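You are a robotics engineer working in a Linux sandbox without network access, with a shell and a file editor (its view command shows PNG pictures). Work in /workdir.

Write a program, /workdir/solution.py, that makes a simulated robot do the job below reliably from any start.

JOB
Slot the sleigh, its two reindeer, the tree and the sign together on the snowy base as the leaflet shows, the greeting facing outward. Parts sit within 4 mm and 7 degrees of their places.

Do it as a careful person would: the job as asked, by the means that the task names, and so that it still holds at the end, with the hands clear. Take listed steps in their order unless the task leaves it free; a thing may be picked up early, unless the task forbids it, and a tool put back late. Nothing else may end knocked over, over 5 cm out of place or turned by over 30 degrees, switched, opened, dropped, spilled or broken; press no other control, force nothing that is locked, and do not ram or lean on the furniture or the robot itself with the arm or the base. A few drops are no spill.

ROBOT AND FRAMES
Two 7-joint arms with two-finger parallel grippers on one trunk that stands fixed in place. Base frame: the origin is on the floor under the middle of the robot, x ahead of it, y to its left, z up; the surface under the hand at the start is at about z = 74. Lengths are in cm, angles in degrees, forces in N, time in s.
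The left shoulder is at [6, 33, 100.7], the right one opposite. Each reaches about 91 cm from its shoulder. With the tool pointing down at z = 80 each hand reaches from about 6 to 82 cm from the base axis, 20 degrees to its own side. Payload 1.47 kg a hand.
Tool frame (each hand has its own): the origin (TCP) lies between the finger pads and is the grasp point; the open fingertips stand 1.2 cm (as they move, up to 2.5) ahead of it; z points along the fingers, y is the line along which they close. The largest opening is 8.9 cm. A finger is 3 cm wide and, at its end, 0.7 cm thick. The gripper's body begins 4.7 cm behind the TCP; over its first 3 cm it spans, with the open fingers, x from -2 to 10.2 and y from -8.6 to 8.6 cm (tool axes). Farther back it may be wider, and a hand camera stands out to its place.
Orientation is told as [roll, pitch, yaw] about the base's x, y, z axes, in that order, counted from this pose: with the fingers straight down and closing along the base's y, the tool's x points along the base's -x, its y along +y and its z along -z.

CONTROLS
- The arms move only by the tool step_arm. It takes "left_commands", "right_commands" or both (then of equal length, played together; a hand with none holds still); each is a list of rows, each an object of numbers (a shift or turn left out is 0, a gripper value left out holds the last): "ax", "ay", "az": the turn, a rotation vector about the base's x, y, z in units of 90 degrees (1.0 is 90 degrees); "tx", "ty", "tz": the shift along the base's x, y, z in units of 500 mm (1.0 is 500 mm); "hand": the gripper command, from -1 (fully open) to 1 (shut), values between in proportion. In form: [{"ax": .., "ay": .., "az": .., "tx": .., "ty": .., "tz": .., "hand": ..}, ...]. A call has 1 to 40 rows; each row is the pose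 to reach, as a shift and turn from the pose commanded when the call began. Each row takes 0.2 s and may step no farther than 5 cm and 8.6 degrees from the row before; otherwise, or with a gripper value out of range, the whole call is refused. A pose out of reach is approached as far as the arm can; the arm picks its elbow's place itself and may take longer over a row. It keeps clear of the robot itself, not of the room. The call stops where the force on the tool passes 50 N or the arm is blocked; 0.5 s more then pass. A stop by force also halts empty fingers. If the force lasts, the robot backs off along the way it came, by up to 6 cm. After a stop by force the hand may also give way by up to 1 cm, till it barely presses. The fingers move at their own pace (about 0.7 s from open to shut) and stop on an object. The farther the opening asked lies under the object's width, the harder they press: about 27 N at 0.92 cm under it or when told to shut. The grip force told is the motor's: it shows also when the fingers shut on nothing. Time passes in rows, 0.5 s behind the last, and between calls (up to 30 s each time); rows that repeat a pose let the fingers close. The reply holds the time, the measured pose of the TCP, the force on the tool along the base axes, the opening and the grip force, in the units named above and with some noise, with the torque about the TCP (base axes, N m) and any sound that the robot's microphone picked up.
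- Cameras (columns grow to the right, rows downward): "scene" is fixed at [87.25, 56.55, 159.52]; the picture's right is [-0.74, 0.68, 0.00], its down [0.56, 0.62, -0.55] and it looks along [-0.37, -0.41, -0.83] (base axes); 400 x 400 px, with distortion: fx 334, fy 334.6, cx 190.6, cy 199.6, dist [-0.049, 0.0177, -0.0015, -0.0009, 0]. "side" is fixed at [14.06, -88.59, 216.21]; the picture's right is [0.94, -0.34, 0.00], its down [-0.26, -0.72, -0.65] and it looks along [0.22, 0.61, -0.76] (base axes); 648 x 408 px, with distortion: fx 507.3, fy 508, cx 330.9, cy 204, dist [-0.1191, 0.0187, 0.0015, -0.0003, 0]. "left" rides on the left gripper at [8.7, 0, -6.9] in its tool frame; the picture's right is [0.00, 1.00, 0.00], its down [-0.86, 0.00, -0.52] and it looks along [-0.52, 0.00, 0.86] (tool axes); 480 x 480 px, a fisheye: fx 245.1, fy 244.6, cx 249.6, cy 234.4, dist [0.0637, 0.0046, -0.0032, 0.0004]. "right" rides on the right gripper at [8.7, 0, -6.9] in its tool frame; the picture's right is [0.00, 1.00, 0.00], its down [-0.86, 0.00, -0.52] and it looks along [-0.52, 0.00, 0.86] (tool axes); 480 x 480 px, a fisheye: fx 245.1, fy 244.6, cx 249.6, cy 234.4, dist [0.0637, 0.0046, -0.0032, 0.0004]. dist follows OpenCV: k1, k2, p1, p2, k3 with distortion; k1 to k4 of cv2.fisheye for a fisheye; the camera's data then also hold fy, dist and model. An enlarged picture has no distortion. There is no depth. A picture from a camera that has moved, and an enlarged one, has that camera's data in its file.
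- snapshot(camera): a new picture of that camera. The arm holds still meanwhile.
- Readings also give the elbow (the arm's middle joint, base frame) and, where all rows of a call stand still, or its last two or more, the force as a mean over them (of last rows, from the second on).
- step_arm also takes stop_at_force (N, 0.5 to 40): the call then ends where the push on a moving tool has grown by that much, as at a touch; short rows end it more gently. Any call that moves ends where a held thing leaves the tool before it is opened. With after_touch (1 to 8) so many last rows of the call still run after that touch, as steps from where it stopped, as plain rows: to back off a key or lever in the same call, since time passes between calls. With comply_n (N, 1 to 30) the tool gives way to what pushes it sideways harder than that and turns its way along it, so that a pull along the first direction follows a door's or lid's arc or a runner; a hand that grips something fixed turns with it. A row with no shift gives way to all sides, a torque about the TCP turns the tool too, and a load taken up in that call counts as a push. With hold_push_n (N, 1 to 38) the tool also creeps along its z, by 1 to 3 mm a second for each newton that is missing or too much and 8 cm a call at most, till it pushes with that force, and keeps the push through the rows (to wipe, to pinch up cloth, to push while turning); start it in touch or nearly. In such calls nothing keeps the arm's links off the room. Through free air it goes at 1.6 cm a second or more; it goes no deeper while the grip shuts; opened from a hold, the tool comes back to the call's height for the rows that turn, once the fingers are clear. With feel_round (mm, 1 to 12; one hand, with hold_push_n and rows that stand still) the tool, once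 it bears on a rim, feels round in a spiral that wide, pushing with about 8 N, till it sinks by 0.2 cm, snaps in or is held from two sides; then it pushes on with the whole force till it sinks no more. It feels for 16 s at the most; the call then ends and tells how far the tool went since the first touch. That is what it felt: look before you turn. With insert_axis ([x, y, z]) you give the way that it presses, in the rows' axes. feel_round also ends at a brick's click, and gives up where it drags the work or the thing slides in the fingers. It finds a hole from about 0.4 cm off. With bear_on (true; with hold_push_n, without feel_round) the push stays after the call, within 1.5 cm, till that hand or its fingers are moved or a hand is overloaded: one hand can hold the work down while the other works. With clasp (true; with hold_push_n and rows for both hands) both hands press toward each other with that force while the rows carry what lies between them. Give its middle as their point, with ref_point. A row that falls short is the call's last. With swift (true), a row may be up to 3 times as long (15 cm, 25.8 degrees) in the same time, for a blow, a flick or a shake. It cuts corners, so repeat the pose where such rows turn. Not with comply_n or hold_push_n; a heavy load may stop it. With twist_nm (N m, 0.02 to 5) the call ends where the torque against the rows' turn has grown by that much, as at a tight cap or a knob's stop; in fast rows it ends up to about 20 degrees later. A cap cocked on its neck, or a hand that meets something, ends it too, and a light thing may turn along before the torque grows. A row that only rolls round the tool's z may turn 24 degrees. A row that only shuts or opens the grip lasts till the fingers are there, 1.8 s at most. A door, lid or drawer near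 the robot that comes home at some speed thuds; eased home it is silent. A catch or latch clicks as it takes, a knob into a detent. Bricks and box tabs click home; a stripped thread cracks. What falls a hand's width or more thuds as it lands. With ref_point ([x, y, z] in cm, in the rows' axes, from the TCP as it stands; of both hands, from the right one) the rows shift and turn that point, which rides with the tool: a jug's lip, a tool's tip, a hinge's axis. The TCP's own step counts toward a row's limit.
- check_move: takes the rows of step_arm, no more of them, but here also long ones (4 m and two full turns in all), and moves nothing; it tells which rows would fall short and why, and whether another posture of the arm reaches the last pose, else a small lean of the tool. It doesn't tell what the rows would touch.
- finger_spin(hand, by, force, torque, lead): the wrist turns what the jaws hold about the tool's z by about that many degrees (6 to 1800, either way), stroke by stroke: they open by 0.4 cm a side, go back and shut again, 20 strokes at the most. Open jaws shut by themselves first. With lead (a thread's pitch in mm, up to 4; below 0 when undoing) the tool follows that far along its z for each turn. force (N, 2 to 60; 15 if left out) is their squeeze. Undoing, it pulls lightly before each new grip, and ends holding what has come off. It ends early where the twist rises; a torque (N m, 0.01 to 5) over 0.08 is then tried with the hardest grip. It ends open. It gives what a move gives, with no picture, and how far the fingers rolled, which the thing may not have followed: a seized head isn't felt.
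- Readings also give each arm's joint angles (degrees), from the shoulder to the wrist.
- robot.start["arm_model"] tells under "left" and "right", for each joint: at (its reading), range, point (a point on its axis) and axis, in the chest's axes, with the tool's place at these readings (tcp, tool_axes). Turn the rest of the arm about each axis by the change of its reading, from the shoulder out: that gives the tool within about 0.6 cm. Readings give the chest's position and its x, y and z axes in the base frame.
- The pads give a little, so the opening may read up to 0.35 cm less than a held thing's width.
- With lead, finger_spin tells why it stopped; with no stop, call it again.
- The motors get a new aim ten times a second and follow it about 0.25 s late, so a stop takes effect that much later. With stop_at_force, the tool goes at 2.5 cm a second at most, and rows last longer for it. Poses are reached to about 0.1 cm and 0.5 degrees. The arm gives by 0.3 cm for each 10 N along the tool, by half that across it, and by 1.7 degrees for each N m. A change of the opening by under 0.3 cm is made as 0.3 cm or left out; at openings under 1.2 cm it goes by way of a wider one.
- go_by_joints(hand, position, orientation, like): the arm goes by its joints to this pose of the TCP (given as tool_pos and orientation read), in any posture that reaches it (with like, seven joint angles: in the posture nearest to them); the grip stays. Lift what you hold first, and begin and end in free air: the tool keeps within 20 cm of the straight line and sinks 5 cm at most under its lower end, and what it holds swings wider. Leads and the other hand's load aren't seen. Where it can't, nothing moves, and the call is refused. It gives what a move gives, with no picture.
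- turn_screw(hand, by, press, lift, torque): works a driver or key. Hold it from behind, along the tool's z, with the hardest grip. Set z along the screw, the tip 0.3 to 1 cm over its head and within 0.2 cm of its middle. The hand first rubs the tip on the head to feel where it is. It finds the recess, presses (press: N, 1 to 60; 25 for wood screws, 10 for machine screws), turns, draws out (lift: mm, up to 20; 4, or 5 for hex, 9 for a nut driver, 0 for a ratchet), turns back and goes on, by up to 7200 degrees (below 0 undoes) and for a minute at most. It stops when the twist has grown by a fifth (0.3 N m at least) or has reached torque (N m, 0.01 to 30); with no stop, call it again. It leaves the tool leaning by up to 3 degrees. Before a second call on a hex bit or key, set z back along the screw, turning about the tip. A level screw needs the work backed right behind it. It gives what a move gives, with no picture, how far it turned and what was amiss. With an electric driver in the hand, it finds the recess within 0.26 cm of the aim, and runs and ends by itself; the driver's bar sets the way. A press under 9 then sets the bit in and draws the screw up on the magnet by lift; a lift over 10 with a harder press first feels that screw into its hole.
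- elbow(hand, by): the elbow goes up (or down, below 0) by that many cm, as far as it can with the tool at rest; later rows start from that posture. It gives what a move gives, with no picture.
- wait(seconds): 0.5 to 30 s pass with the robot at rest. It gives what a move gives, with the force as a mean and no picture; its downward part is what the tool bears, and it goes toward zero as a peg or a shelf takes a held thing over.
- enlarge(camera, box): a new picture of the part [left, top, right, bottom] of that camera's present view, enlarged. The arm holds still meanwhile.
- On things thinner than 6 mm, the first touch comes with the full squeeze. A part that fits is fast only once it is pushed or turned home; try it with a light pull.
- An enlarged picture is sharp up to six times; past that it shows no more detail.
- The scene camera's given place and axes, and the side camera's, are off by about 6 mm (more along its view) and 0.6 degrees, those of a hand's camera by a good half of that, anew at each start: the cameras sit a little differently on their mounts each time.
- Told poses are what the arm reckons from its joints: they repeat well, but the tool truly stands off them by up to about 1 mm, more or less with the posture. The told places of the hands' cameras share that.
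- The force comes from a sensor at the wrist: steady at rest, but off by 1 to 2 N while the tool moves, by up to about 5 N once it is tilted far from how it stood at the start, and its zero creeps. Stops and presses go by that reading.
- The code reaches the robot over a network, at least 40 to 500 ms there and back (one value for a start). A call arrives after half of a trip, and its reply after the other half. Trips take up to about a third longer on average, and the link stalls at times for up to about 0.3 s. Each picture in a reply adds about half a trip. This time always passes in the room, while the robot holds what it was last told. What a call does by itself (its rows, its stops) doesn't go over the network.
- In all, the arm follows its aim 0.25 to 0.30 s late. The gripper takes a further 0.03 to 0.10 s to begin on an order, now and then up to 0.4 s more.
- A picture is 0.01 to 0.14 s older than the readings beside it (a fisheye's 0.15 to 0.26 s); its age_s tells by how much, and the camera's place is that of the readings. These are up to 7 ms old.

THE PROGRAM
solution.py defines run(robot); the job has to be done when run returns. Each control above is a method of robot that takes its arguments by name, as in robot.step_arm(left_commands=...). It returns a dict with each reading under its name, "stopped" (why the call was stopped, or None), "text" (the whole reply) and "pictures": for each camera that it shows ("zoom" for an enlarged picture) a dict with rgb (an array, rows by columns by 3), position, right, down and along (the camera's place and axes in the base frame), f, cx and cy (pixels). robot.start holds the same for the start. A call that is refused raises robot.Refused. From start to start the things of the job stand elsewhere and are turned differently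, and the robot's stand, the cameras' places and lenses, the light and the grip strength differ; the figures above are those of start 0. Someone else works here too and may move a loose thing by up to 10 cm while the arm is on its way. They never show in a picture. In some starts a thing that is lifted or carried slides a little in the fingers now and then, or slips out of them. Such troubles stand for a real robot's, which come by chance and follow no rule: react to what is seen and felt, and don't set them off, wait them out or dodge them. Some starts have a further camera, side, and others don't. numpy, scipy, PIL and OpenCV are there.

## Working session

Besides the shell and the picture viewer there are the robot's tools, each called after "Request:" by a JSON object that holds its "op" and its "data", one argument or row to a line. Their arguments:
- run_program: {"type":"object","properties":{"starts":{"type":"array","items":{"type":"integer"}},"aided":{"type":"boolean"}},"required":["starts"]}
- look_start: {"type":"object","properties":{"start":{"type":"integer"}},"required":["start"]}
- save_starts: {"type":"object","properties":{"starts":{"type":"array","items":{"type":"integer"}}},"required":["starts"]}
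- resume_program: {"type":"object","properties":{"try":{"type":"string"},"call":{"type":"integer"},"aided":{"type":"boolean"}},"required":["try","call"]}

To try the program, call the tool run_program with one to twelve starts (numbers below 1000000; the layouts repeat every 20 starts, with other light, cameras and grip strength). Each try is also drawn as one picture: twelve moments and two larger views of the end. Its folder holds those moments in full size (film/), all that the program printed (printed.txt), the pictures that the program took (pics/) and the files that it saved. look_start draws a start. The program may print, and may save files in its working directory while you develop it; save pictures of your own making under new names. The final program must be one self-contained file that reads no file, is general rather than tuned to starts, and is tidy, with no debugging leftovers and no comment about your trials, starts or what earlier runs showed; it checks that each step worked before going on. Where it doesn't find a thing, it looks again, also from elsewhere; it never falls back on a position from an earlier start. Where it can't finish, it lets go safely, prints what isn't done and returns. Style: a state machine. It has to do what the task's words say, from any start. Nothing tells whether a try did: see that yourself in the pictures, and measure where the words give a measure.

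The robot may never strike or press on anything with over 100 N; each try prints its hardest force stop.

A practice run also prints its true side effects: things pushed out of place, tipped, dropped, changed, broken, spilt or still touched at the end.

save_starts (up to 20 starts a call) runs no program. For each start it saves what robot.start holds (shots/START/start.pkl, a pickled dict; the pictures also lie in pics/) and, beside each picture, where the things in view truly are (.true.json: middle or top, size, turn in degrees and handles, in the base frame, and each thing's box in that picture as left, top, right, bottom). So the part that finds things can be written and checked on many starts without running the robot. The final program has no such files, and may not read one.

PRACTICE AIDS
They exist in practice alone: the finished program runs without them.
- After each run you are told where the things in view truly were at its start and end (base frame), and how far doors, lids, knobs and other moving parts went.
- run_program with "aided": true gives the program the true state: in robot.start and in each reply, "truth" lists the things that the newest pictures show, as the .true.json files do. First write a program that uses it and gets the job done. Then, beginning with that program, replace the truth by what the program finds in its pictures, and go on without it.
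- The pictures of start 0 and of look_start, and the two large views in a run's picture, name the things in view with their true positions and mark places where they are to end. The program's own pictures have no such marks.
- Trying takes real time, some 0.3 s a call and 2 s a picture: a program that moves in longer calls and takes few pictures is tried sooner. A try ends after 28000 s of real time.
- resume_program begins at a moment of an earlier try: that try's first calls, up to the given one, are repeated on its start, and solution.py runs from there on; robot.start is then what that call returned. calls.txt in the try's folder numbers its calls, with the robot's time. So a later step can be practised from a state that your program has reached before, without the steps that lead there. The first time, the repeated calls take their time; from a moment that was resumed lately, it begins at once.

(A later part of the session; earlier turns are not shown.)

```bash
cd /workdir; f(){ grep -v "fit locate\|fit refit\|fit side_view\|CHOOSE\|   cpu" | sed 's/ j \[[^]]*\] r-*[0-9]*//' | cut -c1-175; }; L=runs/018_start1/log.txt; grep -n "TROUBLE the fingers did not close on the leg" -m1 -B14 -A8 $L | f; echo; grep -n "TROUBLE stopped in row 3 (left" -B9 -A8 $L | f; echo;  grep -n "TROUBLE stopped in row 11" -B9 -A2 $L | f; echo; grep -n "TROUBLE the fingers did not close on the body" -m1 -B6 -A4 $L | f; echo; grep -n "force on the tool passed\|50 N" $L | f; echo; grep -n "REFUSED" -m1 -B8 runs/018_start23/log.txt | f
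```

```text
891-1356.7    TRUE leg [ 0.  -0.1 -0. ] [62.7, -9.1, 75.8] 25.0 180 [75.6, 75.9] model 75.5 75.8
892-1356.7    found [62.73 -9.11 75.67] slope 0 up [ 0.42 -0.91  0.  ] on base
894-1356.7    plan left w 5.70 relay at [-1.03 -1.95  2.85] z [ 0.  1. -0.] y [0. 0. 1.] tilt 0
895-1356.7 APPROACH ('leg', 8) #467
896-1372.9    right 27  [ 41.97 -38.23  98.8 ] tilt 0 w 8.88 F [-0.3 -0.2 -0.6]  
897-1376.3    right 12  [ 33.99 -49.97 101.03] tilt 0 w 8.88 F [-0.5 -0.1 -0.6]  
898-1381.6    left 20  [61.81 -4.57 89.87] tilt 0 w 6.69 F [-0.2  0.   0. ]  
899-1381.6    TRUE leg [ 0.  -0.1 -0. ] [62.7, -9.1, 75.8] 25.0 180 [75.6, 75.9] model 75.5 75.8
900-1381.6 GRIP ('leg', 8) #470
901-1384.0    left 7  [63.69 -8.7  85.95] tilt 1 w 6.69 F [-0.4  0.1  0.1]  
902-1390.3    left 25 {'stop_at_force': 5} [63.69 -8.64 77.63] tilt 0 w 6.69 F [-0.1  0.   0. ]  
903-1391.7    left 1  [63.85 -8.65 78.49] tilt 0 w 0.95 F [-0.7  0.2  5.6]  ['stops so far: 1, the hardest at 50 N', 'stopped in row 1 (left hand): the force on the tool passe
904:1391.7 TROUBLE the fingers did not close on the leg
905-1391.7 RECOVER ('leg', 8) #473
906-1393.6    left 1  [63.86 -8.61 78.51] tilt 0 w 1.88 F [-0.2 -0.4  1.3]  ['stops so far: 1, the hardest at 50 N']
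907-1397.0    left 12  [60.79 -2.23 89.44] tilt 0 w 1.88 F [-0.5  0.1 -0.3]  ['stops so far: 1, the hardest at 50 N']
908-1399.2    left 6  [ 60.76  -2.21 100.89] tilt 0 w 1.88 F [-0.3  0.1 -0.6]  ['stops so far: 1, the hardest at 50 N']
909-1402.1    left go_by_joints  [ 33.99  50.02 100.95] tilt 0 w 1.88 F [-0.2  0.3 -0.3]  ['stops so far: 1, the hardest at 50 N']
910-1406.5    right go_by_joints  [ 34.01 -50.01 101.01] tilt 0 w 8.88 F [-0.5 -1.1 -1. ]  ['stops so far: 1, the hardest at 50 N']
912-1406.5 SEEK ('leg', 8) #478

929-1441.0    right 27  [ 42.   -38.22  98.74] tilt 0 w 8.88 F [-0.4 -0.6 -0.8]  ['stops so far: 1, the hardest at 50 N']
930-1444.5    right 12  [ 33.99 -49.97 101.02] tilt 0 w 8.88 F [-0.5 -0.4 -0.6]  ['stops so far: 1, the hardest at 50 N']
931-1449.7    left 20  [61.62 -3.91 89.85] tilt 0 w 6.75 F [-0.1  0.4 -0.5]  ['stops so far: 1, the hardest at 50 N']
932-1449.7    TRUE leg [ 0.1 -0.1 -0. ] [62.4, -8.5, 75.8] 24.0 180 [75.6, 75.9] model 75.5 75.8
933-1449.7 GRIP ('leg', 8) #489
934-1451.9    left 6  [63.47 -8.04 86.12] tilt 0 w 6.75 F [-0.3  0.4 -0.2]  ['stops so far: 1, the hardest at 50 N']
935-1458.1    left 25 {'stop_at_force': 5} [63.44 -8.08 77.63] tilt 0 w 6.75 F [-0.1  0.4 -0.1]  ['stops so far: 1, the hardest at 50 N']
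936-1460.2    left 1  [63.44 -8.11 77.88] tilt 0 w 5.71 F [ 0.8 -0.4  2.2]  ['stops so far: 1, the hardest at 50 N']
937-1461.6    left 4  [63.37 -8.11 78.55] tilt 0 w 3.39 F [-0.3  0.3 -0.9]  ['stops so far: 1, the hardest at 50 N', 'stopped in row 3 (left hand): the held thing left the too
938:1461.6 TROUBLE stopped in row 3 (left hand): the held thing left the tool; the commanded pose is now the measured one
939-1461.6 RECOVER ('leg', 8) #493
940-1464.0    right go_by_joints  [ 33.98 -50.   100.98] tilt 0 w 8.88 F [-0.6 -0.5 -0.9]  ['stops so far: 1, the hardest at 50 N']
941-1467.1    left 10  [ 63.4   -8.12 101.  ] tilt 9 w 0.0 F [-0.3  0.1 -0.3]  ['stops so far: 1, the hardest at 50 N']
942-1467.1 TROUBLE the leg slipped out
944-1467.1 SEEK ('leg', 8) #495
945-1467.1 REFUSED step_arm row 1 steps farther than a row can; nothing moved
946-1467.1 TROUBLE row 1 steps farther than a row can; nothing moved

1225-1867.9    found [ 79.05 -28.1   74.15] slope 0 up [-0.89 -0.46 -0.  ] on None
1227-1867.9    plan right w 7.08 relay at [-1.32 -2.04  1.36] z [-0.09  0.94 -0.33] y [-0.97  0.    0.26] tilt 20
1228-1867.9 APPROACH ('body', 12) #642
1229-1880.5    right 20  [ 79.82 -24.3   90.35] tilt 20 w 8.09 F [-0.3 -0.4 -1.2]  ['stops so far: 1, the hardest at 50 N']
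1230-1880.5    TRUE body [26.5 -6.8  4.9] [62.5, -6.8, 81.0] 24.0 90 [78.4, 83.7] model 74.0 74.3
1231-1880.5 GRIP ('body', 12) #643
1232-1883.3    right 8  [ 80.74 -28.71  83.63] tilt 19 w 8.04 F [-0.4 -1.4 -0.6]  ['stops so far: 1, the hardest at 50 N']
1233-1886.5    right 23 {'stop_at_force': 5} [ 80.79 -28.7   81.13] tilt 19 w 8.09 F [-0.1 -0.3 -1.1]  ['stops so far: 1, the hardest at 50 N', 'stopped in row 11 (right hand)
1234:1886.5 TROUBLE stopped in row 11 (right hand): the force on the tool changed by as much as was asked; the commanded pose now lies on the row's line, as far along as the t
1235-1886.5 RECOVER ('body', 12) #645
1236-1888.1    left go_by_joints  [ 33.97  50.   100.96] tilt 0 w 6.69 F [ 0.   0.2 -0.4]  ['stops so far: 1, the hardest at 50 N']

1287-1976.3    right 19  [ 79.83 -24.25  90.42] tilt 19 w 8.09 F [-0.3 -0.4 -0.7]  ['stops so far: 1, the hardest at 50 N']
1288-1976.3    TRUE body [26.5 -6.8  5. ] [62.5, -6.8, 81.0] 24.0 90 [78.4, 83.7] model 74.0 74.3
1289-1976.3 GRIP ('body', 12) #675
1290-1979.1    right 8  [ 80.78 -28.7   83.8 ] tilt 19 w 8.09 F [-0.4 -0.5 -0.6]  ['stops so far: 1, the hardest at 50 N']
1291-1984.7    right 23 {'stop_at_force': 5} [ 80.76 -28.72  76.22] tilt 19 w 8.09 F [-0.4 -0.3 -0.8]  ['stops so far: 1, the hardest at 50 N']
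1292-1987.3    right 1  [ 81.05 -28.74  77.11] tilt 20 w 0.0 F [-1.  -0.3  0.1]  ['stops so far: 1, the hardest at 50 N', 'stopped in row 1 (right hand): the held thing left t
1293:1987.3 TROUBLE the fingers did not close on the body
1294-1987.3 RECOVER ('body', 12) #678
1295-1988.7    left go_by_joints  [ 33.96  49.99 101.  ] tilt 0 w 6.69 F [-0.2  0.3 -0.5]  ['stops so far: 1, the hardest at 50 N']
1296-1990.2    right 1  [ 81.07 -28.76  77.19] tilt 20 w 1.01 F [-0.9 -0.4  1.7]  ['stops so far: 1, the hardest at 50 N']
1297-1993.9    right 13  [ 79.55 -21.96  90.26] tilt 20 w 1.01 F [-0.4 -0.4 -0.7]  ['stops so far: 1, the hardest at 50 N']

903:1391.7    left 1  [63.85 -8.65 78.49] tilt 0 w 0.95 F [-0.7  0.2  5.6]  ['stops so far: 1, the hardest at 50 N', 'stopped in row 1 (left hand): the force on the tool passe
906:1393.6    left 1  [63.86 -8.61 78.51] tilt 0 w 1.88 F [-0.2 -0.4  1.3]  ['stops so far: 1, the hardest at 50 N']
907:1397.0    left 12  [60.79 -2.23 89.44] tilt 0 w 1.88 F [-0.5  0.1 -0.3]  ['stops so far: 1, the hardest at 50 N']
908:1399.2    left 6  [ 60.76  -2.21 100.89] tilt 0 w 1.88 F [-0.3  0.1 -0.6]  ['stops so far: 1, the hardest at 50 N']
909:1402.1    left go_by_joints  [ 33.99  50.02 100.95] tilt 0 w 1.88 F [-0.2  0.3 -0.3]  ['stops so far: 1, the hardest at 50 N']
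910:1406.5    right go_by_joints  [ 34.01 -50.01 101.01] tilt 0 w 8.88 F [-0.5 -1.1 -1. ]  ['stops so far: 1, the hardest at 50 N']
913:1411.0    right 17  [62.76 -9.88 93.21] tilt 0 w 8.88 F [-0.3 -0.5 -1.1]  ['stops so far: 1, the hardest at 50 N']
914:1415.9    right 15  [63.48 -9.26 93.21] tilt 0 w 8.88 F [-0.2 -0.5 -0.7]  ['stops so far: 1, the hardest at 50 N']
915:1420.5    right 14  [63.13 -8.41 93.21] tilt 0 w 8.88 F [-0.2 -0.7 -0.7]  ['stops so far: 1, the hardest at 50 N']
916:1425.5    right 15  [62.2  -8.5  93.15] tilt 0 w 8.88 F [-0.4 -0.7 -0.7]  ['stops so far: 1, the hardest at 50 N']
929:1441.0    right 27  [ 42.   -38.22  98.74] tilt 0 w 8.88 F [-0.4 -0.6 -0.8]  ['stops so far: 1, the hardest at 50 N']
930:1444.5    right 12  [ 33.99 -49.97 101.02] tilt 0 w 8.88 F [-0.5 -0.4 -0.6]  ['stops so far: 1, the hardest at 50 N']
931:1449.7    left 20  [61.62 -3.91 89.85] tilt 0 w 6.75 F [-0.1  0.4 -0.5]  ['stops so far: 1, the hardest at 50 N']
934:1451.9    left 6  [63.47 -8.04 86.12] tilt 0 w 6.75 F [-0.3  0.4 -0.2]  ['stops so far: 1, the hardest at 50 N']
935:1458.1    left 25 {'stop_at_force': 5} [63.44 -8.08 77.63] tilt 0 w 6.75 F [-0.1  0.4 -0.1]  ['stops so far: 1, the hardest at 50 N']
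936:1460.2    left 1  [63.44 -8.11 77.88] tilt 0 w 5.71 F [ 0.8 -0.4  2.2]  ['stops so far: 1, the hardest at 50 N']
937:1461.6    left 4  [63.37 -8.11 78.55] tilt 0 w 3.39 F [-0.3  0.3 -0.9]  ['stops so far: 1, the hardest at 50 N', 'stopped in row 3 (left hand): the held thing left the too
940:1464.0    right go_by_joints  [ 33.98 -50.   100.98] tilt 0 w 8.88 F [-0.6 -0.5 -0.9]  ['stops so far: 1, the hardest at 50 N']
941:1467.1    left 10  [ 63.4   -8.12 101.  ] tilt 9 w 0.0 F [-0.3  0.1 -0.3]  ['stops so far: 1, the hardest at 50 N']
948:1470.9    left go_by_joints  [ 33.96  49.99 101.02] tilt 0 w 0.0 F [-0.1 -0.1 -0.2]  ['stops so far: 1, the hardest at 50 N']
949:1472.1    right go_by_joints  [ 33.97 -50.01 101.  ] tilt 0 w 8.88 F [-0.3 -0.3 -0.8]  ['stops so far: 1, the hardest at 50 N']
952:1476.7    right 17  [62.81 -9.52 93.2 ] tilt 0 w 8.88 F [-0.4 -0.5 -0.7]  ['stops so far: 1, the hardest at 50 N']
953:1481.5    right 15  [63.57 -8.87 93.21] tilt 0 w 8.88 F [-0.4 -0.5 -0.8]  ['stops so far: 1, the hardest at 50 N']
954:1486.2    right 14  [63.18 -8.06 93.18] tilt 0 w 8.88 F [-0.2 -0.7 -0.6]  ['stops so far: 1, the hardest at 50 N']
955:1491.2    right 15  [62.26 -8.14 93.22] tilt 0 w 8.88 F [-0.2 -0.4 -0.9]  ['stops so far: 1, the hardest at 50 N']
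967:1505.3    right 26  [ 42.72 -37.08  98.57] tilt 0 w 8.88 F [-0.5 -0.4 -1.1]  ['stops so far: 1, the hardest at 50 N']
968:1508.9    right 13  [ 34.02 -50.05 101.04] tilt 0 w 8.88 F [-0.2 -0.3 -0.7]  ['stops so far: 1, the hardest at 50 N']
969:1514.1    left 20  [61.41 -3.37 89.89] tilt 0 w 6.72 F [-0.2  0.  -0.4]  ['stops so far: 1, the hardest at 50 N']
972:1516.5    left 6  [63.13 -7.62 85.94] tilt 0 w 6.69 F [-0.3 -0.1 -0.3]  ['stops so far: 1, the hardest at 50 N']
973:1522.5    left 25 {'stop_at_force': 5} [63.11 -7.62 77.65] tilt 0 w 6.72 F [-0.2  0.  -0.1]  ['stops so far: 1, the hardest at 50 N']
974:1524.5    left 1  [63.28 -7.56 78.41] tilt 0 w 0.0 F [-1.5  2.8  9.6]  ['stops so far: 1, the hardest at 50 N']
977:1526.6    left 1  [63.26 -7.54 78.5 ] tilt 0 w 1.01 F [-0.6  0.4  1.7]  ['stops so far: 1, the hardest at 50 N']
978:1530.4    left 13  [60.48 -1.04 89.89] tilt 0 w 1.01 F [-0.1  0.  -0.4]  ['stops so far: 1, the hardest at 50 N']
979:1532.7    left 6  [ 60.46  -1.04 100.94] tilt 0 w 1.01 F [-0.1  0.  -0.8]  ['stops so far: 1, the hardest at 50 N']
980:1535.6    left go_by_joints  [ 33.93  50.05 100.99] tilt 0 w 1.01 F [-0.1  0.1 -0.4]  ['stops so far: 1, the hardest at 50 N']
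981:1538.3    right go_by_joints  [ 33.98 -49.97 101.04] tilt 0 w 8.88 F [-0.6 -0.6 -0.7]  ['stops so far: 1, the hardest at 50 N']
984:1542.9    right 17  [62.18 -8.74 93.21] tilt 0 w 8.88 F [-0.4 -0.5 -0.8]  ['stops so far: 1, the hardest at 50 N']
985:1547.8    right 15  [62.88 -8.16 93.17] tilt 0 w 8.88 F [-0.3 -0.4 -0.6]  ['stops so far: 1, the hardest at 50 N']
986:1552.6    right 14  [62.6  -7.33 93.23] tilt 0 w 8.88 F [-0.4 -0.6 -0.8]  ['stops so far: 1, the hardest at 50 N']
987:1557.5    right 15  [61.6  -7.47 93.22] tilt 0 w 8.88 F [-0.1 -0.5 -1. ]  ['stops so far: 1, the hardest at 50 N']
1000:1572.2    right 26  [ 42.5  -36.96  98.59] tilt 0 w 8.88 F [-0.3 -0.4 -0.7]  ['stops so far: 1, the hardest at 50 N']
1001:1575.8    right 13  [ 34.03 -50.02 100.98] tilt 0 w 8.88 F [-0.2 -0.2 -0.7]  ['stops so far: 1, the hardest at 50 N']
1002:1580.9    left 20  [61.6  -3.6  89.89] tilt 0 w 6.69 F [-0.4  0.2 -0.5]  ['stops so far: 1, the hardest at 50 N']
1005:1583.2    left 6  [63.24 -7.69 86.01] tilt 0 w 6.69 F [-0.3 -0.1 -0.1]  ['stops so far: 1, the hardest at 50 N']
1006:1589.3    left 25 {'stop_at_force': 5} [63.25 -7.67 77.6 ] tilt 0 w 6.69 F [-0.1  0.2 -0.1]  ['stops so far: 1, the hardest at 50 N']
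1007:1591.3    left 1  [63.25 -7.73 77.86] tilt 0 w 5.68 F [ 0.3 -0.3  2.3]  ['stops so far: 1, the hardest at 50 N']
1008:1593.2    left 4  [63.28 -7.72 79.13] tilt 0 w 5.68 F [-0.1 -0.1 -0.4]  ['stops so far: 1, the hardest at 50 N']
1012:1596.0    left 9  [63.3  -7.74 89.92] tilt 0 w 5.68 F [ 0.   0.2 -0.7]  ['stops so far: 1, the hardest at 50 N']
1015:1600.8    left 13  [43.39  7.42 92.96] tilt 46 w 5.68 F [-0.3 -0.4  0. ]  ['stops so far: 1, the hardest at 50 N']
1016:1605.7    right 19  [ 39.93  -5.54 102.2 ] tilt 47 w 2.13 F [-0.2 -0.7 -0.5]  ['stops so far: 1, the hardest at 50 N']
1021:1609.9    right 7  [39.91 -1.11 98.17] tilt 46 w 2.13 F [-0.2 -0.4 -0.7]  ['stops so far: 1, the hardest at 50 N']
1024:1615.2    right 17 {'stop_at_force': 4} [39.94  4.06 93.44] tilt 45 w 2.13 F [-0.1 -0.5 -0.5]  ['stops so far: 1, the hardest at 50 N']
1025:1617.0    right 1  [39.92  4.09 93.46] tilt 45 w 0.31 F [-0.9  1.   0.6]  ['stops so far: 1, the hardest at 50 N']
1026:1618.8    left 1  [43.41  7.36 92.99] tilt 46 w 6.69 F [-0.1 -0.2  0. ]  ['stops so far: 1, the hardest at 50 N']
1027:1622.0    left 11  [ 43.43  16.17 101.25] tilt 46 w 6.69 F [-0.2 -0.3 -0.3]  ['stops so far: 1, the hardest at 50 N']
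1028:1626.9    left 19  [ 33.98  50.02 101.04] tilt 0 w 6.69 F [-0.2 -0.1 -0.3]  ['stops so far: 1, the hardest at 50 N']
1031:1631.0    right 15  [62.2  -4.76 93.16] tilt 0 w 0.28 F [-0.3 -0.3 -0.9]  ['stops so far: 1, the hardest at 50 N']
1032:1637.6    left 27  [ 33.27  21.01 104.65] tilt 23 w 6.69 F [ 0.  -0.1 -0.2]  ['stops so far: 1, the hardest at 50 N']
1033:1641.6    left 18  [ 32.89   5.32 106.64] tilt 36 w 6.69 F [ 0.3  0.3 -0.3]  ['stops so far: 1, the hardest at 50 N']
1037:1646.6    left go_by_joints  [ 33.98  50.03 105.53] tilt 0 w 6.69 F [ 0.   0.  -0.3]  ['stops so far: 1, the hardest at 50 N']
1038:1648.4    right 4  [ 62.28  -4.8  101.  ] tilt 0 w 0.28 F [-0.2 -0.5 -1.1]  ['stops so far: 1, the hardest at 50 N']
1039:1652.3    right go_by_joints  [ 34.   -49.96 100.94] tilt 0 w 0.28 F [-0.3 -0.3 -0.8]  ['stops so far: 1, the hardest at 50 N']
1041:1656.9    right 18  [62.25 -4.73 92.79] tilt 0 w 0.28 F [-0.3 -0.3 -0.8]  ['stops so far: 1, the hardest at 50 N']
1042:1663.6    left 27  [ 33.28  21.   106.44] tilt 23 w 6.69 F [-0.2  0.  -0.5]  ['stops so far: 1, the hardest at 50 N']
1043:1668.3    left 18  [ 32.79   3.23 106.92] tilt 37 w 6.69 F [ 0.2  0.3 -0.6]  ['stops so far: 1, the hardest at 50 N']
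1049:1673.1    right 9  [62.11 -4.43 81.91] tilt 2 w 0.28 F [-0.1 -0.5 -0.9] err [-0.4  0.4 19.5] [ 0.1 -0.1 -0.2] ['stops so far: 1, the hardest at 50 N']
1056:1678.8    right 13 {'stop_at_force': 6} [62.17 -4.45 80.1 ] tilt 2 w 0.28 F [-0.4  0.  -0.9] err [-0.1 -0.2  0.7] [-0.2 -0.2 -0.2] ['stops so far: 1, the hardest at 50 N'
1062:1681.8    right 1  [62.18 -4.44 80.12] tilt 3 w 1.29 F [-0.3 -0.4 -0.8]  ['stops so far: 1, the hardest at 50 N']
1063:1685.2    right 11  [55.74 -7.31 89.98] tilt 3 w 1.29 F [-0.1 -0.5 -0.9]  ['stops so far: 1, the hardest at 50 N']
1072:1691.3    right 14  [ 58.15 -48.05  89.99] tilt 0 w 1.29 F [ 0.  -0.3 -0.8]  ['stops so far: 1, the hardest at 50 N']
1073:1693.2    left 4  [ 29.5    6.27 106.77] tilt 37 w 6.69 F [ 0.2 -0.1 -0.4]  ['stops so far: 1, the hardest at 50 N']
1078:1696.5    right 7  [ 62.75 -47.99  84.65] tilt 0 w 1.29 F [-0.1 -0.6 -1.1]  ['stops so far: 1, the hardest at 50 N']
1079:1700.3    right 14 {'stop_at_force': 5} [ 62.66 -47.94  80.7 ] tilt 0 w 1.29 F [-0.1 -0.4 -0.6]  ['stops so far: 1, the hardest at 50 N']
1080:1701.8    right 1  [ 62.7  -47.96  80.72] tilt 0 w 0.28 F [ 0.8 -0.9 -0.6]  ['stops so far: 1, the hardest at 50 N']
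< truncated lines 138-209 >
... left go_by_joints  [ 33.96  49.99 101.  ] tilt 0 w 6.69 F [-0.2  0.3 -0.5]  ['stops so far: 1, the hardest at 50 N']
1296:1990.2    right 1  [ 81.07 -28.76  77.19] tilt 20 w 1.01 F [-0.9 -0.4  1.7]  ['stops so far: 1, the hardest at 50 N']
1297:1993.9    right 13  [ 79.55 -21.96  90.26] tilt 20 w 1.01 F [-0.4 -0.4 -0.7]  ['stops so far: 1, the hardest at 50 N']
1298:1996.3    right 6  [ 79.56 -21.91 100.92] tilt 20 w 1.01 F [-0.2 -0.3 -1. ]  ['stops so far: 1, the hardest at 50 N']
1299:1999.3    right go_by_joints  [ 33.91 -50.03 100.95] tilt 0 w 1.01 F [-0.2 -0.5 -1.1]  ['stops so far: 1, the hardest at 50 N']
1302:2003.8    right 17  [ 78.97 -28.8   93.26] tilt 8 w 8.88 F [-0.3 -0.3 -0.9]  ['stops so far: 1, the hardest at 50 N']
1303:2009.0    right 15  [ 79.74 -28.53  93.25] tilt 10 w 8.88 F [-0.6  0.  -1.2]  ['stops so far: 1, the hardest at 50 N']
1304:2013.8    right 14  [ 79.68 -27.57  93.22] tilt 10 w 8.88 F [-0.6 -0.4 -1. ]  ['stops so far: 1, the hardest at 50 N']
1305:2018.9    right 15  [ 78.77 -27.35  93.27] tilt 8 w 8.88 F [-0.3 -0.1 -1. ]  ['stops so far: 1, the hardest at 50 N']
1317:2030.6    right 19  [ 80.25 -24.24  90.36] tilt 19 w 8.09 F [-0.2 -0.4 -0.8]  ['stops so far: 1, the hardest at 50 N']
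1320:2033.3    right 8  [ 81.2  -28.59  83.75] tilt 19 w 8.09 F [-0.1 -0.4 -0.8]  ['stops so far: 1, the hardest at 50 N']
1321:2039.0    right 23 {'stop_at_force': 5} [ 81.15 -28.63  76.22] tilt 19 w 8.09 F [-0.5 -0.4 -0.8]  ['stops so far: 1, the hardest at 50 N']
1322:2041.5    right 1  [ 81.41 -28.66  77.07] tilt 20 w 0.0 F [-0.4 -0.7  7.2]  ['stops so far: 1, the hardest at 50 N']
1325:2042.8    left go_by_joints  [ 33.95  49.99 101.01] tilt 0 w 6.69 F [-0.3  0.3  0. ]  ['stops so far: 1, the hardest at 50 N']
1326:2044.6    right 1  [ 81.44 -28.68  77.19] tilt 20 w 1.01 F [-0.3 -1.4  1.1]  ['stops so far: 1, the hardest at 50 N']
1327:2048.5    right 14  [ 79.77 -21.82  90.35] tilt 19 w 1.01 F [-0.3 -0.7 -0.7]  ['stops so far: 1, the hardest at 50 N']
1328:2050.7    right 6  [ 79.79 -21.78 101.02] tilt 19 w 1.01 F [-0.3 -0.6 -1.2]  ['stops so far: 1, the hardest at 50 N']
1329:2053.6    right go_by_joints  [ 33.94 -49.98 100.97] tilt 0 w 1.01 F [-0.4 -0.7 -0.8]  ['stops so far: 1, the hardest at 50 N']
1332:2058.1    right 17  [ 79.29 -28.82  93.24] tilt 9 w 8.88 F [-0.2 -0.3 -1. ]  ['stops so far: 1, the hardest at 50 N']
1333:2063.1    right 15  [ 80.12 -28.41  93.26] tilt 11 w 8.88 F [-0.2 -0.4 -1. ]  ['stops so far: 1, the hardest at 50 N']
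1334:2067.7    right 14  [ 80.08 -27.61  93.22] tilt 11 w 8.88 F [-0.5 -0.6 -1.1]  ['stops so far: 1, the hardest at 50 N']
1335:2072.7    right 15  [ 79.13 -27.34  93.26] tilt 9 w 8.88 F [-0.2 -0.5 -1.1]  ['stops so far: 1, the hardest at 50 N']
1348:2084.2    right 19  [ 80.61 -24.53  90.47] tilt 20 w 8.09 F [-0.5 -0.4 -1. ]  ['stops so far: 1, the hardest at 50 N']
1351:2087.0    right 8  [ 81.49 -28.98  83.7 ] tilt 19 w 8.09 F [-0.4 -0.7 -0.9]  ['stops so far: 1, the hardest at 50 N']
1352:2092.6    right 23 {'stop_at_force': 5} [ 81.52 -29.02  76.21] tilt 19 w 8.09 F [-0.7 -0.6 -0.9]  ['stops so far: 1, the hardest at 50 N']
1353:2094.6    right 1  [ 81.76 -28.93  77.09] tilt 20 w 0.0 F [-0.4  0.3  7.2]  ['stops so far: 1, the hardest at 50 N']
1356:2095.8    left go_by_joints  [ 33.95  50.   101.01] tilt 0 w 6.69 F [-0.1  0.2 -0.3]  ['stops so far: 1, the hardest at 50 N']
1357:2097.8    right 1  [ 81.77 -28.93  77.18] tilt 20 w 1.01 F [-1.  -0.9  1.7]  ['stops so far: 1, the hardest at 50 N']
1358:2101.8    right 14  [ 80.14 -22.09  90.27] tilt 19 w 1.01 F [-0.4 -0.7 -1. ]  ['stops so far: 1, the hardest at 50 N']
1359:2104.0    right 6  [ 80.16 -22.14 101.04] tilt 19 w 1.01 F [-0.5 -0.9 -1. ]  ['stops so far: 1, the hardest at 50 N']
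1360:2107.1    right go_by_joints  [ 33.96 -50.05 100.97] tilt 0 w 1.01 F [-0.3 -0.5 -1.1]  ['stops so far: 1, the hardest at 50 N']
1363:2111.6    right 17  [ 79.59 -29.03  93.21] tilt 9 w 8.88 F [-0.5 -0.6 -1.3]  ['stops so far: 1, the hardest at 50 N']
1364:2116.6    right 15  [ 80.52 -28.7   93.29] tilt 12 w 8.88 F [-0.7 -0.6 -1.1]  ['stops so far: 1, the hardest at 50 N']
1365:2121.4    right 14  [ 80.44 -27.8   93.2 ] tilt 12 w 8.88 F [-0.5 -0.4 -1. ]  ['stops so far: 1, the hardest at 50 N']
1366:2126.4    right 15  [ 79.52 -27.62  93.25] tilt 10 w 8.88 F [-0.3 -0.6 -1.1]  ['stops so far: 1, the hardest at 50 N']
1378:2138.2    right 19  [ 81.06 -24.78  90.36] tilt 20 w 8.09 F [-0.5 -0.6 -0.8]  ['stops so far: 1, the hardest at 50 N']
1381:2140.8    right 8  [ 81.89 -29.19  83.74] tilt 19 w 8.09 F [-0.3 -0.5 -0.6]  ['stops so far: 1, the hardest at 50 N']
1382:2146.4    right 23 {'stop_at_force': 5} [ 81.89 -29.21  76.19] tilt 20 w 8.09 F [ 0.  -0.6 -0.8]  ['stops so far: 1, the hardest at 50 N']
1383:2148.4    right 1  [ 82.13 -29.18  77.07] tilt 20 w 0.0 F [-1.3 -0.6  7.4]  ['stops so far: 1, the hardest at 50 N']
1388:2150.4    right 7  [ 82.11 -29.16  81.75] tilt 20 w 0.0 F [-0.2 -0.7 -0.7]  ['stops so far: 1, the hardest at 50 N', 'stopped in row 3 (right hand): the held thing left t
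1392:2151.7    left go_by_joints  [ 33.97  49.99 101.  ] tilt 0 w 6.69 F [-0.2  0.5 -0.2]  ['stops so far: 1, the hardest at 50 N']
1393:2153.1    right 1  [ 82.11 -29.17  81.73] tilt 20 w 1.01 F [-0.3 -0.4 -1. ]  ['stops so far: 1, the hardest at 50 N']
1394:2156.1    right 10  [ 80.7  -22.23  90.28] tilt 20 w 1.01 F [-0.3 -0.8 -1.1]  ['stops so far: 1, the hardest at 50 N']
1395:2158.4    right 6  [ 80.69 -22.25 101.03] tilt 20 w 1.01 F [-0.6 -0.7 -1.1]  ['stops so far: 1, the hardest at 50 N']
1396:2161.5    right go_by_joints  [ 33.9  -50.01 100.97] tilt 0 w 1.01 F [-0.4 -0.6 -1.1]  ['stops so far: 1, the hardest at 50 N']
1399:2165.3    right 12  [ 62.51 -37.84  89.98] tilt 0 w 1.29 F [-0.2 -0.7 -1. ]  ['stops so far: 1, the hardest at 50 N']
1400:2172.0    left 27  [ 34.74  20.31 108.59] tilt 23 w 6.69 F [ 0.   0.4 -0.4]  ['stops so far: 1, the hardest at 50 N']
1401:2176.7    left 18  [ 35.24   2.13 113.27] tilt 38 w 6.69 F [ 0.   0.4 -0.3]  ['stops so far: 1, the hardest at 50 N']
1406:2180.1    right 8  [ 66.9  -37.9   83.36] tilt 0 w 1.29 F [-0.5 -0.4 -0.6]  ['stops so far: 1, the hardest at 50 N']
1407:2183.9    right 14 {'stop_at_force': 5} [ 66.91 -37.9   79.8 ] tilt 0 w 1.29 F [-0.3 -0.4 -0.9]  ['stops so far: 1, the hardest at 50 N']
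1408:2185.4    right 1  [ 66.9 -37.9  79.8] tilt 0 w 0.28 F [-1.1 -0.4 -0.7]  ['stops so far: 1, the hardest at 50 N']
1409:2187.4    right 5  [ 66.91 -37.9   81.33] tilt 0 w 0.28 F [-0.5 -0.4 -0.7]  ['stops so far: 1, the hardest at 50 N']
1411:2192.1    right 18  [64.8  -5.85 91.79] tilt 0 w 0.28 F [-0.2 -0.6 -1.1]  ['stops so far: 1, the hardest at 50 N']
1417:2196.1    right 4  [64.85 -5.92 88.98] tilt 0 w 0.28 F [-0.4 -0.5 -0.8] err [ 0.2  0.9 25.6] [-0.1  0.  -0.3] ['stops so far: 1, the hardest at 50 N']
1425:2202.8    right 18 {'stop_at_force': 6} [64.78 -5.96 86.54] tilt 0 w 0.28 F [-0.4 -0.8 -0.7] err [-0.2  0.3  1.1] [ 0.  -0.  -0.3] ['stops so far: 1, the hardest at 50 N'
1431:2205.2    right 1  [64.78 -5.96 86.55] tilt 0 w 1.29 F [-0.4 -0.6 -0.5]  ['stops so far: 1, the hardest at 50 N']
1432:2207.8    right 8  [58.36 -8.81 90.99] tilt 0 w 1.29 F [-0.5 -0.6 -0.8]  ['stops so far: 1, the hardest at 50 N']
1441:2215.2    left 19  [46.87 25.32 92.55] tilt 0 w 1.32 F [-0.4  0.  -0.6]  ['stops so far: 1, the hardest at 50 N']
1442:2219.2    right 14  [ 46.91 -35.44 105.58] tilt 34 w 1.29 F [-0.1  0.1 -0.6]  ['stops so far: 1, the hardest at 50 N']
1447:2222.5    left 7  [51.1  26.57 87.41] tilt 0 w 1.32 F [-0.1  0.2  0.1]  ['stops so far: 1, the hardest at 50 N']
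1448:2226.8    left 16 {'stop_at_force': 5} [51.06 26.58 82.67] tilt 0 w 1.32 F [-0.3  0.5 -0.2]  ['stops so far: 1, the hardest at 50 N']
1449:2228.4    left 1  [51.07 26.58 82.68] tilt 0 w 0.28 F [-0.2  0.2  0. ]  ['stops so far: 1, the hardest at 50 N']
1450:2230.4    left 5  [51.06 26.56 84.18] tilt 0 w 0.28 F [-0.2  0.3 -0.7]  ['stops so far: 1, the hardest at 50 N']
1452:2236.0    left 22  [ 34.71 -14.49  95.9 ] tilt 0 w 0.28 F [-0.1  0.4 -0.3]  ['stops so far: 1, the hardest at 50 N']
1458:2240.8    left 9  [ 34.7  -14.48  83.91] tilt 0 w 0.28 F [-0.2  0.3 -0.3] err [ 0. -0. 19.] [ 0.1 -0.2 -0.1] ['stops so far: 1, the hardest at 50 N']
1465:2246.3    left 13 {'stop_at_force': 6} [ 34.7  -14.43  82.1 ] tilt 0 w 0.28 F [-0.2  0.1 -0.2] err [0.  0.  0.8] [ 0.1 -0.2 -0.1] ['stops so far: 1, the hardest at 50 N']
1471:2248.6    left 1  [ 34.7  -14.43  82.11] tilt 0 w 1.29 F [-0.1  0.3  0. ]  ['stops so far: 1, the hardest at 50 N']
1472:2251.9    left 11  [31.92 -8.   91.08] tilt 0 w 1.29 F [-0.1  0.3 -0.5]  ['stops so far: 1, the hardest at 50 N']
1481:2259.4    left 16  [49.67 15.77 91.02] tilt 0 w 1.29 F [ 0.   0.5 -0.4]  ['stops so far: 1, the hardest at 50 N']
1482:2263.1    right 13  [ 19.76 -40.46 113.48] tilt 33 w 1.29 F [-0.1 -0.6 -0.7]  ['stops so far: 1, the hardest at 50 N']
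1487:2266.2    left 5  [53.95 17.08 88.89] tilt 0 w 1.29 F [-0.3  0.8 -0.6]  ['stops so far: 1, the hardest at 50 N']
1488:2269.6    left 12 {'stop_at_force': 5} [53.95 17.04 85.82] tilt 0 w 1.29 F [-0.2  0.3 -0.3]  ['stops so far: 1, the hardest at 50 N']
1489:2271.0    left 1  [53.96 17.04 85.83] tilt 0 w 0.28 F [-0.1  0.2 -0.4]  ['stops so far: 1, the hardest at 50 N']
1490:2273.0    left 5  [53.99 17.02 87.26] tilt 0 w 0.28 F [ 0.   0.2 -0.7]  ['stops so far: 1, the hardest at 50 N']
1492:2277.9    left 19  [ 34.71 -14.47  98.95] tilt 0 w 0.28 F [ 0.2  0.4 -0.7]  ['stops so far: 1, the hardest at 50 N']
1498:2281.9    left 5  [ 34.67 -14.37  94.63] tilt 0 w 0.28 F [ 0.   0.2 -0.3] err [-0.1 -0.2 85.9] [-0.1 -0.1 -0. ] ['stops so far: 1, the hardest at 50 N']
1506:2291.7    left 33 {'stop_at_force': 6} [ 34.71 -14.39  86.19] tilt 0 w 0.28 F [-0.2  0.1 -0.5] err [ 0.5 -0.2  1. ] [-0.2 -0.1  0.1] ['stops so far: 1, the hardest at 50 
1512:2294.0    left 1  [ 34.71 -14.4   86.2 ] tilt 0 w 1.29 F [-0.1  0.3 -0.1]  ['stops so far: 1, the hardest at 50 N']
1513:2296.7    left 8  [ 28.22 -17.2   91.04] tilt 0 w 1.29 F [ 0.   0.1 -0.6]  ['stops so far: 1, the hardest at 50 N']
1523:2305.1    left 2  [ 28.26 -17.17  91.34] tilt 0 w 1.29 F [-0.2  0.5 -0.5]  ['stops so far: 1, the hardest at 50 N']
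1524:2308.5    left 12  [41.31 12.98 91.36] tilt 14 w 1.29 F [ 0.   0.1 -0.4]  ['stops so far: 1, the hardest at 50 N']
1525:2311.6    right 9  [ 40.43 -37.68 111.59] tilt 34 w 1.29 F [-0.5 -0.9 -0.5]  ['stops so far: 1, the hardest at 50 N']
1530:2315.2    left 8  [45.62 14.25 82.67] tilt 14 w 1.29 F [ 0.   0.3 -0.2]  ['stops so far: 1, the hardest at 50 N']
1531:2318.5    left 11 {'stop_at_force': 5} [45.6  14.25 79.91] tilt 15 w 1.29 F [-0.3  0.1 -0.2]  ['stops so far: 1, the hardest at 50 N']
1532:2320.1    left 1  [45.6  14.25 79.92] tilt 14 w 0.28 F [-0.3  0.3 -0.1]  ['stops so far: 1, the hardest at 50 N']
1533:2322.1    left 5  [45.63 14.3  81.46] tilt 15 w 0.28 F [-0.2  0.3 -0.4]  ['stops so far: 1, the hardest at 50 N']
1535:2327.6    left 22  [ 36.09 -13.85  93.22] tilt 15 w 0.28 F [ 0.2  0.3 -0.6]  ['stops so far: 1, the hardest at 50 N']
1541:2331.5    left 4  [ 36.17 -13.86  91.12] tilt 15 w 0.28 F [-0.1  0.2 -0.4] err [-0.2  0.4 30.5] [ 0.2 -0.   0. ] ['stops so far: 1, the hardest at 50 N']
1549:2338.3    left 18 {'stop_at_force': 6} [ 36.09 -13.84  88.14] tilt 15 w 0.28 F [ 0.   0.3 -0.3] err [0.6 0.1 0.9] [ 0.2 -0.  -0. ] ['stops so far: 1, the hardest at 50 N'
1555:2340.7    left 1  [ 36.19 -13.88  88.1 ] tilt 15 w 1.29 F [-0.5  0.3 -0.4]  ['stops so far: 1, the hardest at 50 N']
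1556:2343.4    left 8  [33.38 -7.34 91.92] tilt 15 w 1.29 F [ 0.   0.2 -0.1]  ['stops so far: 1, the hardest at 50 N']
1565:2350.4    left 16  [38.72 21.79 91.97] tilt 0 w 1.29 F [-0.2  0.1 -0.5]  ['stops so far: 1, the hardest at 50 N']
1566:2353.1    right 7  [ 53.8  -39.61 102.33] tilt 34 w 1.29 F [-0.5 -0.8 -0.6]  ['stops so far: 1, the hardest at 50 N']
1571:2356.8    left 9  [42.91 23.11 81.8 ] tilt 0 w 1.29 F [-0.1  0.2 -0.4]  ['stops so far: 1, the hardest at 50 N']
1572:2359.9    left 10 {'stop_at_force': 5} [42.97 23.11 79.41] tilt 0 w 1.29 F [-0.1  0.5 -0.1]  ['stops so far: 1, the hardest at 50 N']
1573:2361.4    left 1  [42.97 23.1  79.43] tilt 0 w 0.31 F [-0.5  0.  -0.1]  ['stops so far: 1, the hardest at 50 N']
1574:2363.5    left 5  [42.95 23.11 80.89] tilt 0 w 0.28 F [ 0.   0.  -0.5]  ['stops so far: 1, the hardest at 50 N']
1576:2369.6    left 24  [ 49.51 -15.75  93.22] tilt 0 w 0.28 F [-0.2  0.1 -0.5]  ['stops so far: 1, the hardest at 50 N']
1582:2374.8    left 10  [ 49.45 -15.65  80.7 ] tilt 0 w 0.28 F [ 0.   0.1 -0.4] err [-0.4  0.1 18.8] [0.1 0.1 0.2] ['stops so far: 1, the hardest at 50 N']
1590:2380.6    left 13 {'stop_at_force': 6} [ 49.48 -15.63  78.97] tilt 0 w 0.28 F [ 0.  -0.2 -0.3] err [-0.2  0.2  1. ] [0.2 0.1 0. ] ['stops so far: 1, the hardest at 50 N']
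1597:2383.2    left 1  [ 49.49 -15.63  78.99] tilt 0 w 1.29 F [ 0.   0.  -0.2]  ['stops so far: 1, the hardest at 50 N']
1598:2387.0    left 13  [46.61 -9.23 91.6 ] tilt 0 w 1.29 F [ 0.1  0.  -0.4]  ['stops so far: 1, the hardest at 50 N']
1607:2396.2    left 29  [ 32.38  -7.18 100.49] tilt 23 w 1.29 F [ 0.   0.  -0.3]  ['stops so far: 1, the hardest at 50 N']
1608:2398.0    left 3  [ 31.67  -7.07 100.98] tilt 24 w 1.29 F [ 0.   0.1 -0.4]  ['stops so far: 1, the hardest at 50 N']
1611:2406.3    left 26  [ 47.49   1.16 100.95] tilt 24 w 1.29 F [-0.2  0.1 -0.5]  ['stops so far: 1, the hardest at 50 N']
1612:2409.0    left 8  [ 51.35   3.28 100.96] tilt 25 w 1.29 F [ 0.   0.1 -0.4]  ['stops so far: 1, the hardest at 50 N']
1614:2414.7    left 17  [ 33.94  50.   101.03] tilt 0 w 1.29 F [ 0.1  0.1 -0.5]  ['stops so far: 1, the hardest at 50 N']
1615:2421.2    right 27  [ 35.8  -21.05 101.32] tilt 23 w 1.29 F [-0.3 -1.  -0.7]  ['stops so far: 1, the hardest at 50 N']
1616:2424.3    right 10  [ 30.04 -15.1  100.99] tilt 24 w 1.29 F [-0.4 -0.8 -0.7]  ['stops so far: 1, the hardest at 50 N']
1618:2431.7    right 26  [ 47.02 -14.27 101.03] tilt 24 w 1.29 F [-0.4 -0.5 -0.3]  ['stops so far: 1, the hardest at 50 N']
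1619:2434.0    right 6  [ 49.91 -14.11 101.04] tilt 24 w 1.29 F [-0.4 -0.6 -0.5]  ['stops so far: 1, the hardest at 50 N']
1621:2438.8    right 14  [ 33.98 -50.03 101.04] tilt 0 w 1.29 F [-0.5 -0.2 -0.6]  ['stops so far: 1, the hardest at 50 N']

167- 194.5    found [64.3  33.24 77.99] slope 30 up [-0.86  0.12  0.5 ] on left rack
169- 194.5    plan left w 1.97 relay at [-8.18  2.42  9.58] z [ 0.33 -0.94 -0.09] y [0.26 0.   0.97] tilt 31
170- 194.5 APPROACH ('wall', 1) #83
171- 204.8    left 10  [59.04 41.8  91.13] tilt 31 w 3.03 F [0.1 0.  0.7]  
172- 204.8    TRUE wall [0.1 0.  0.1] [64.2, 33.2, 78.1] -98.0 150 [75.3, 80.9] model 75.2 80.6
173- 204.8 GRIP ('wall', 1) #84
174- 207.2    left 8  [66.24 42.91 88.22] tilt 23 w 3.03 F [-0.1  0.5  0.6]  
175: 207.2 REFUSED step_arm row 1 steps farther than a row can; nothing moved
```

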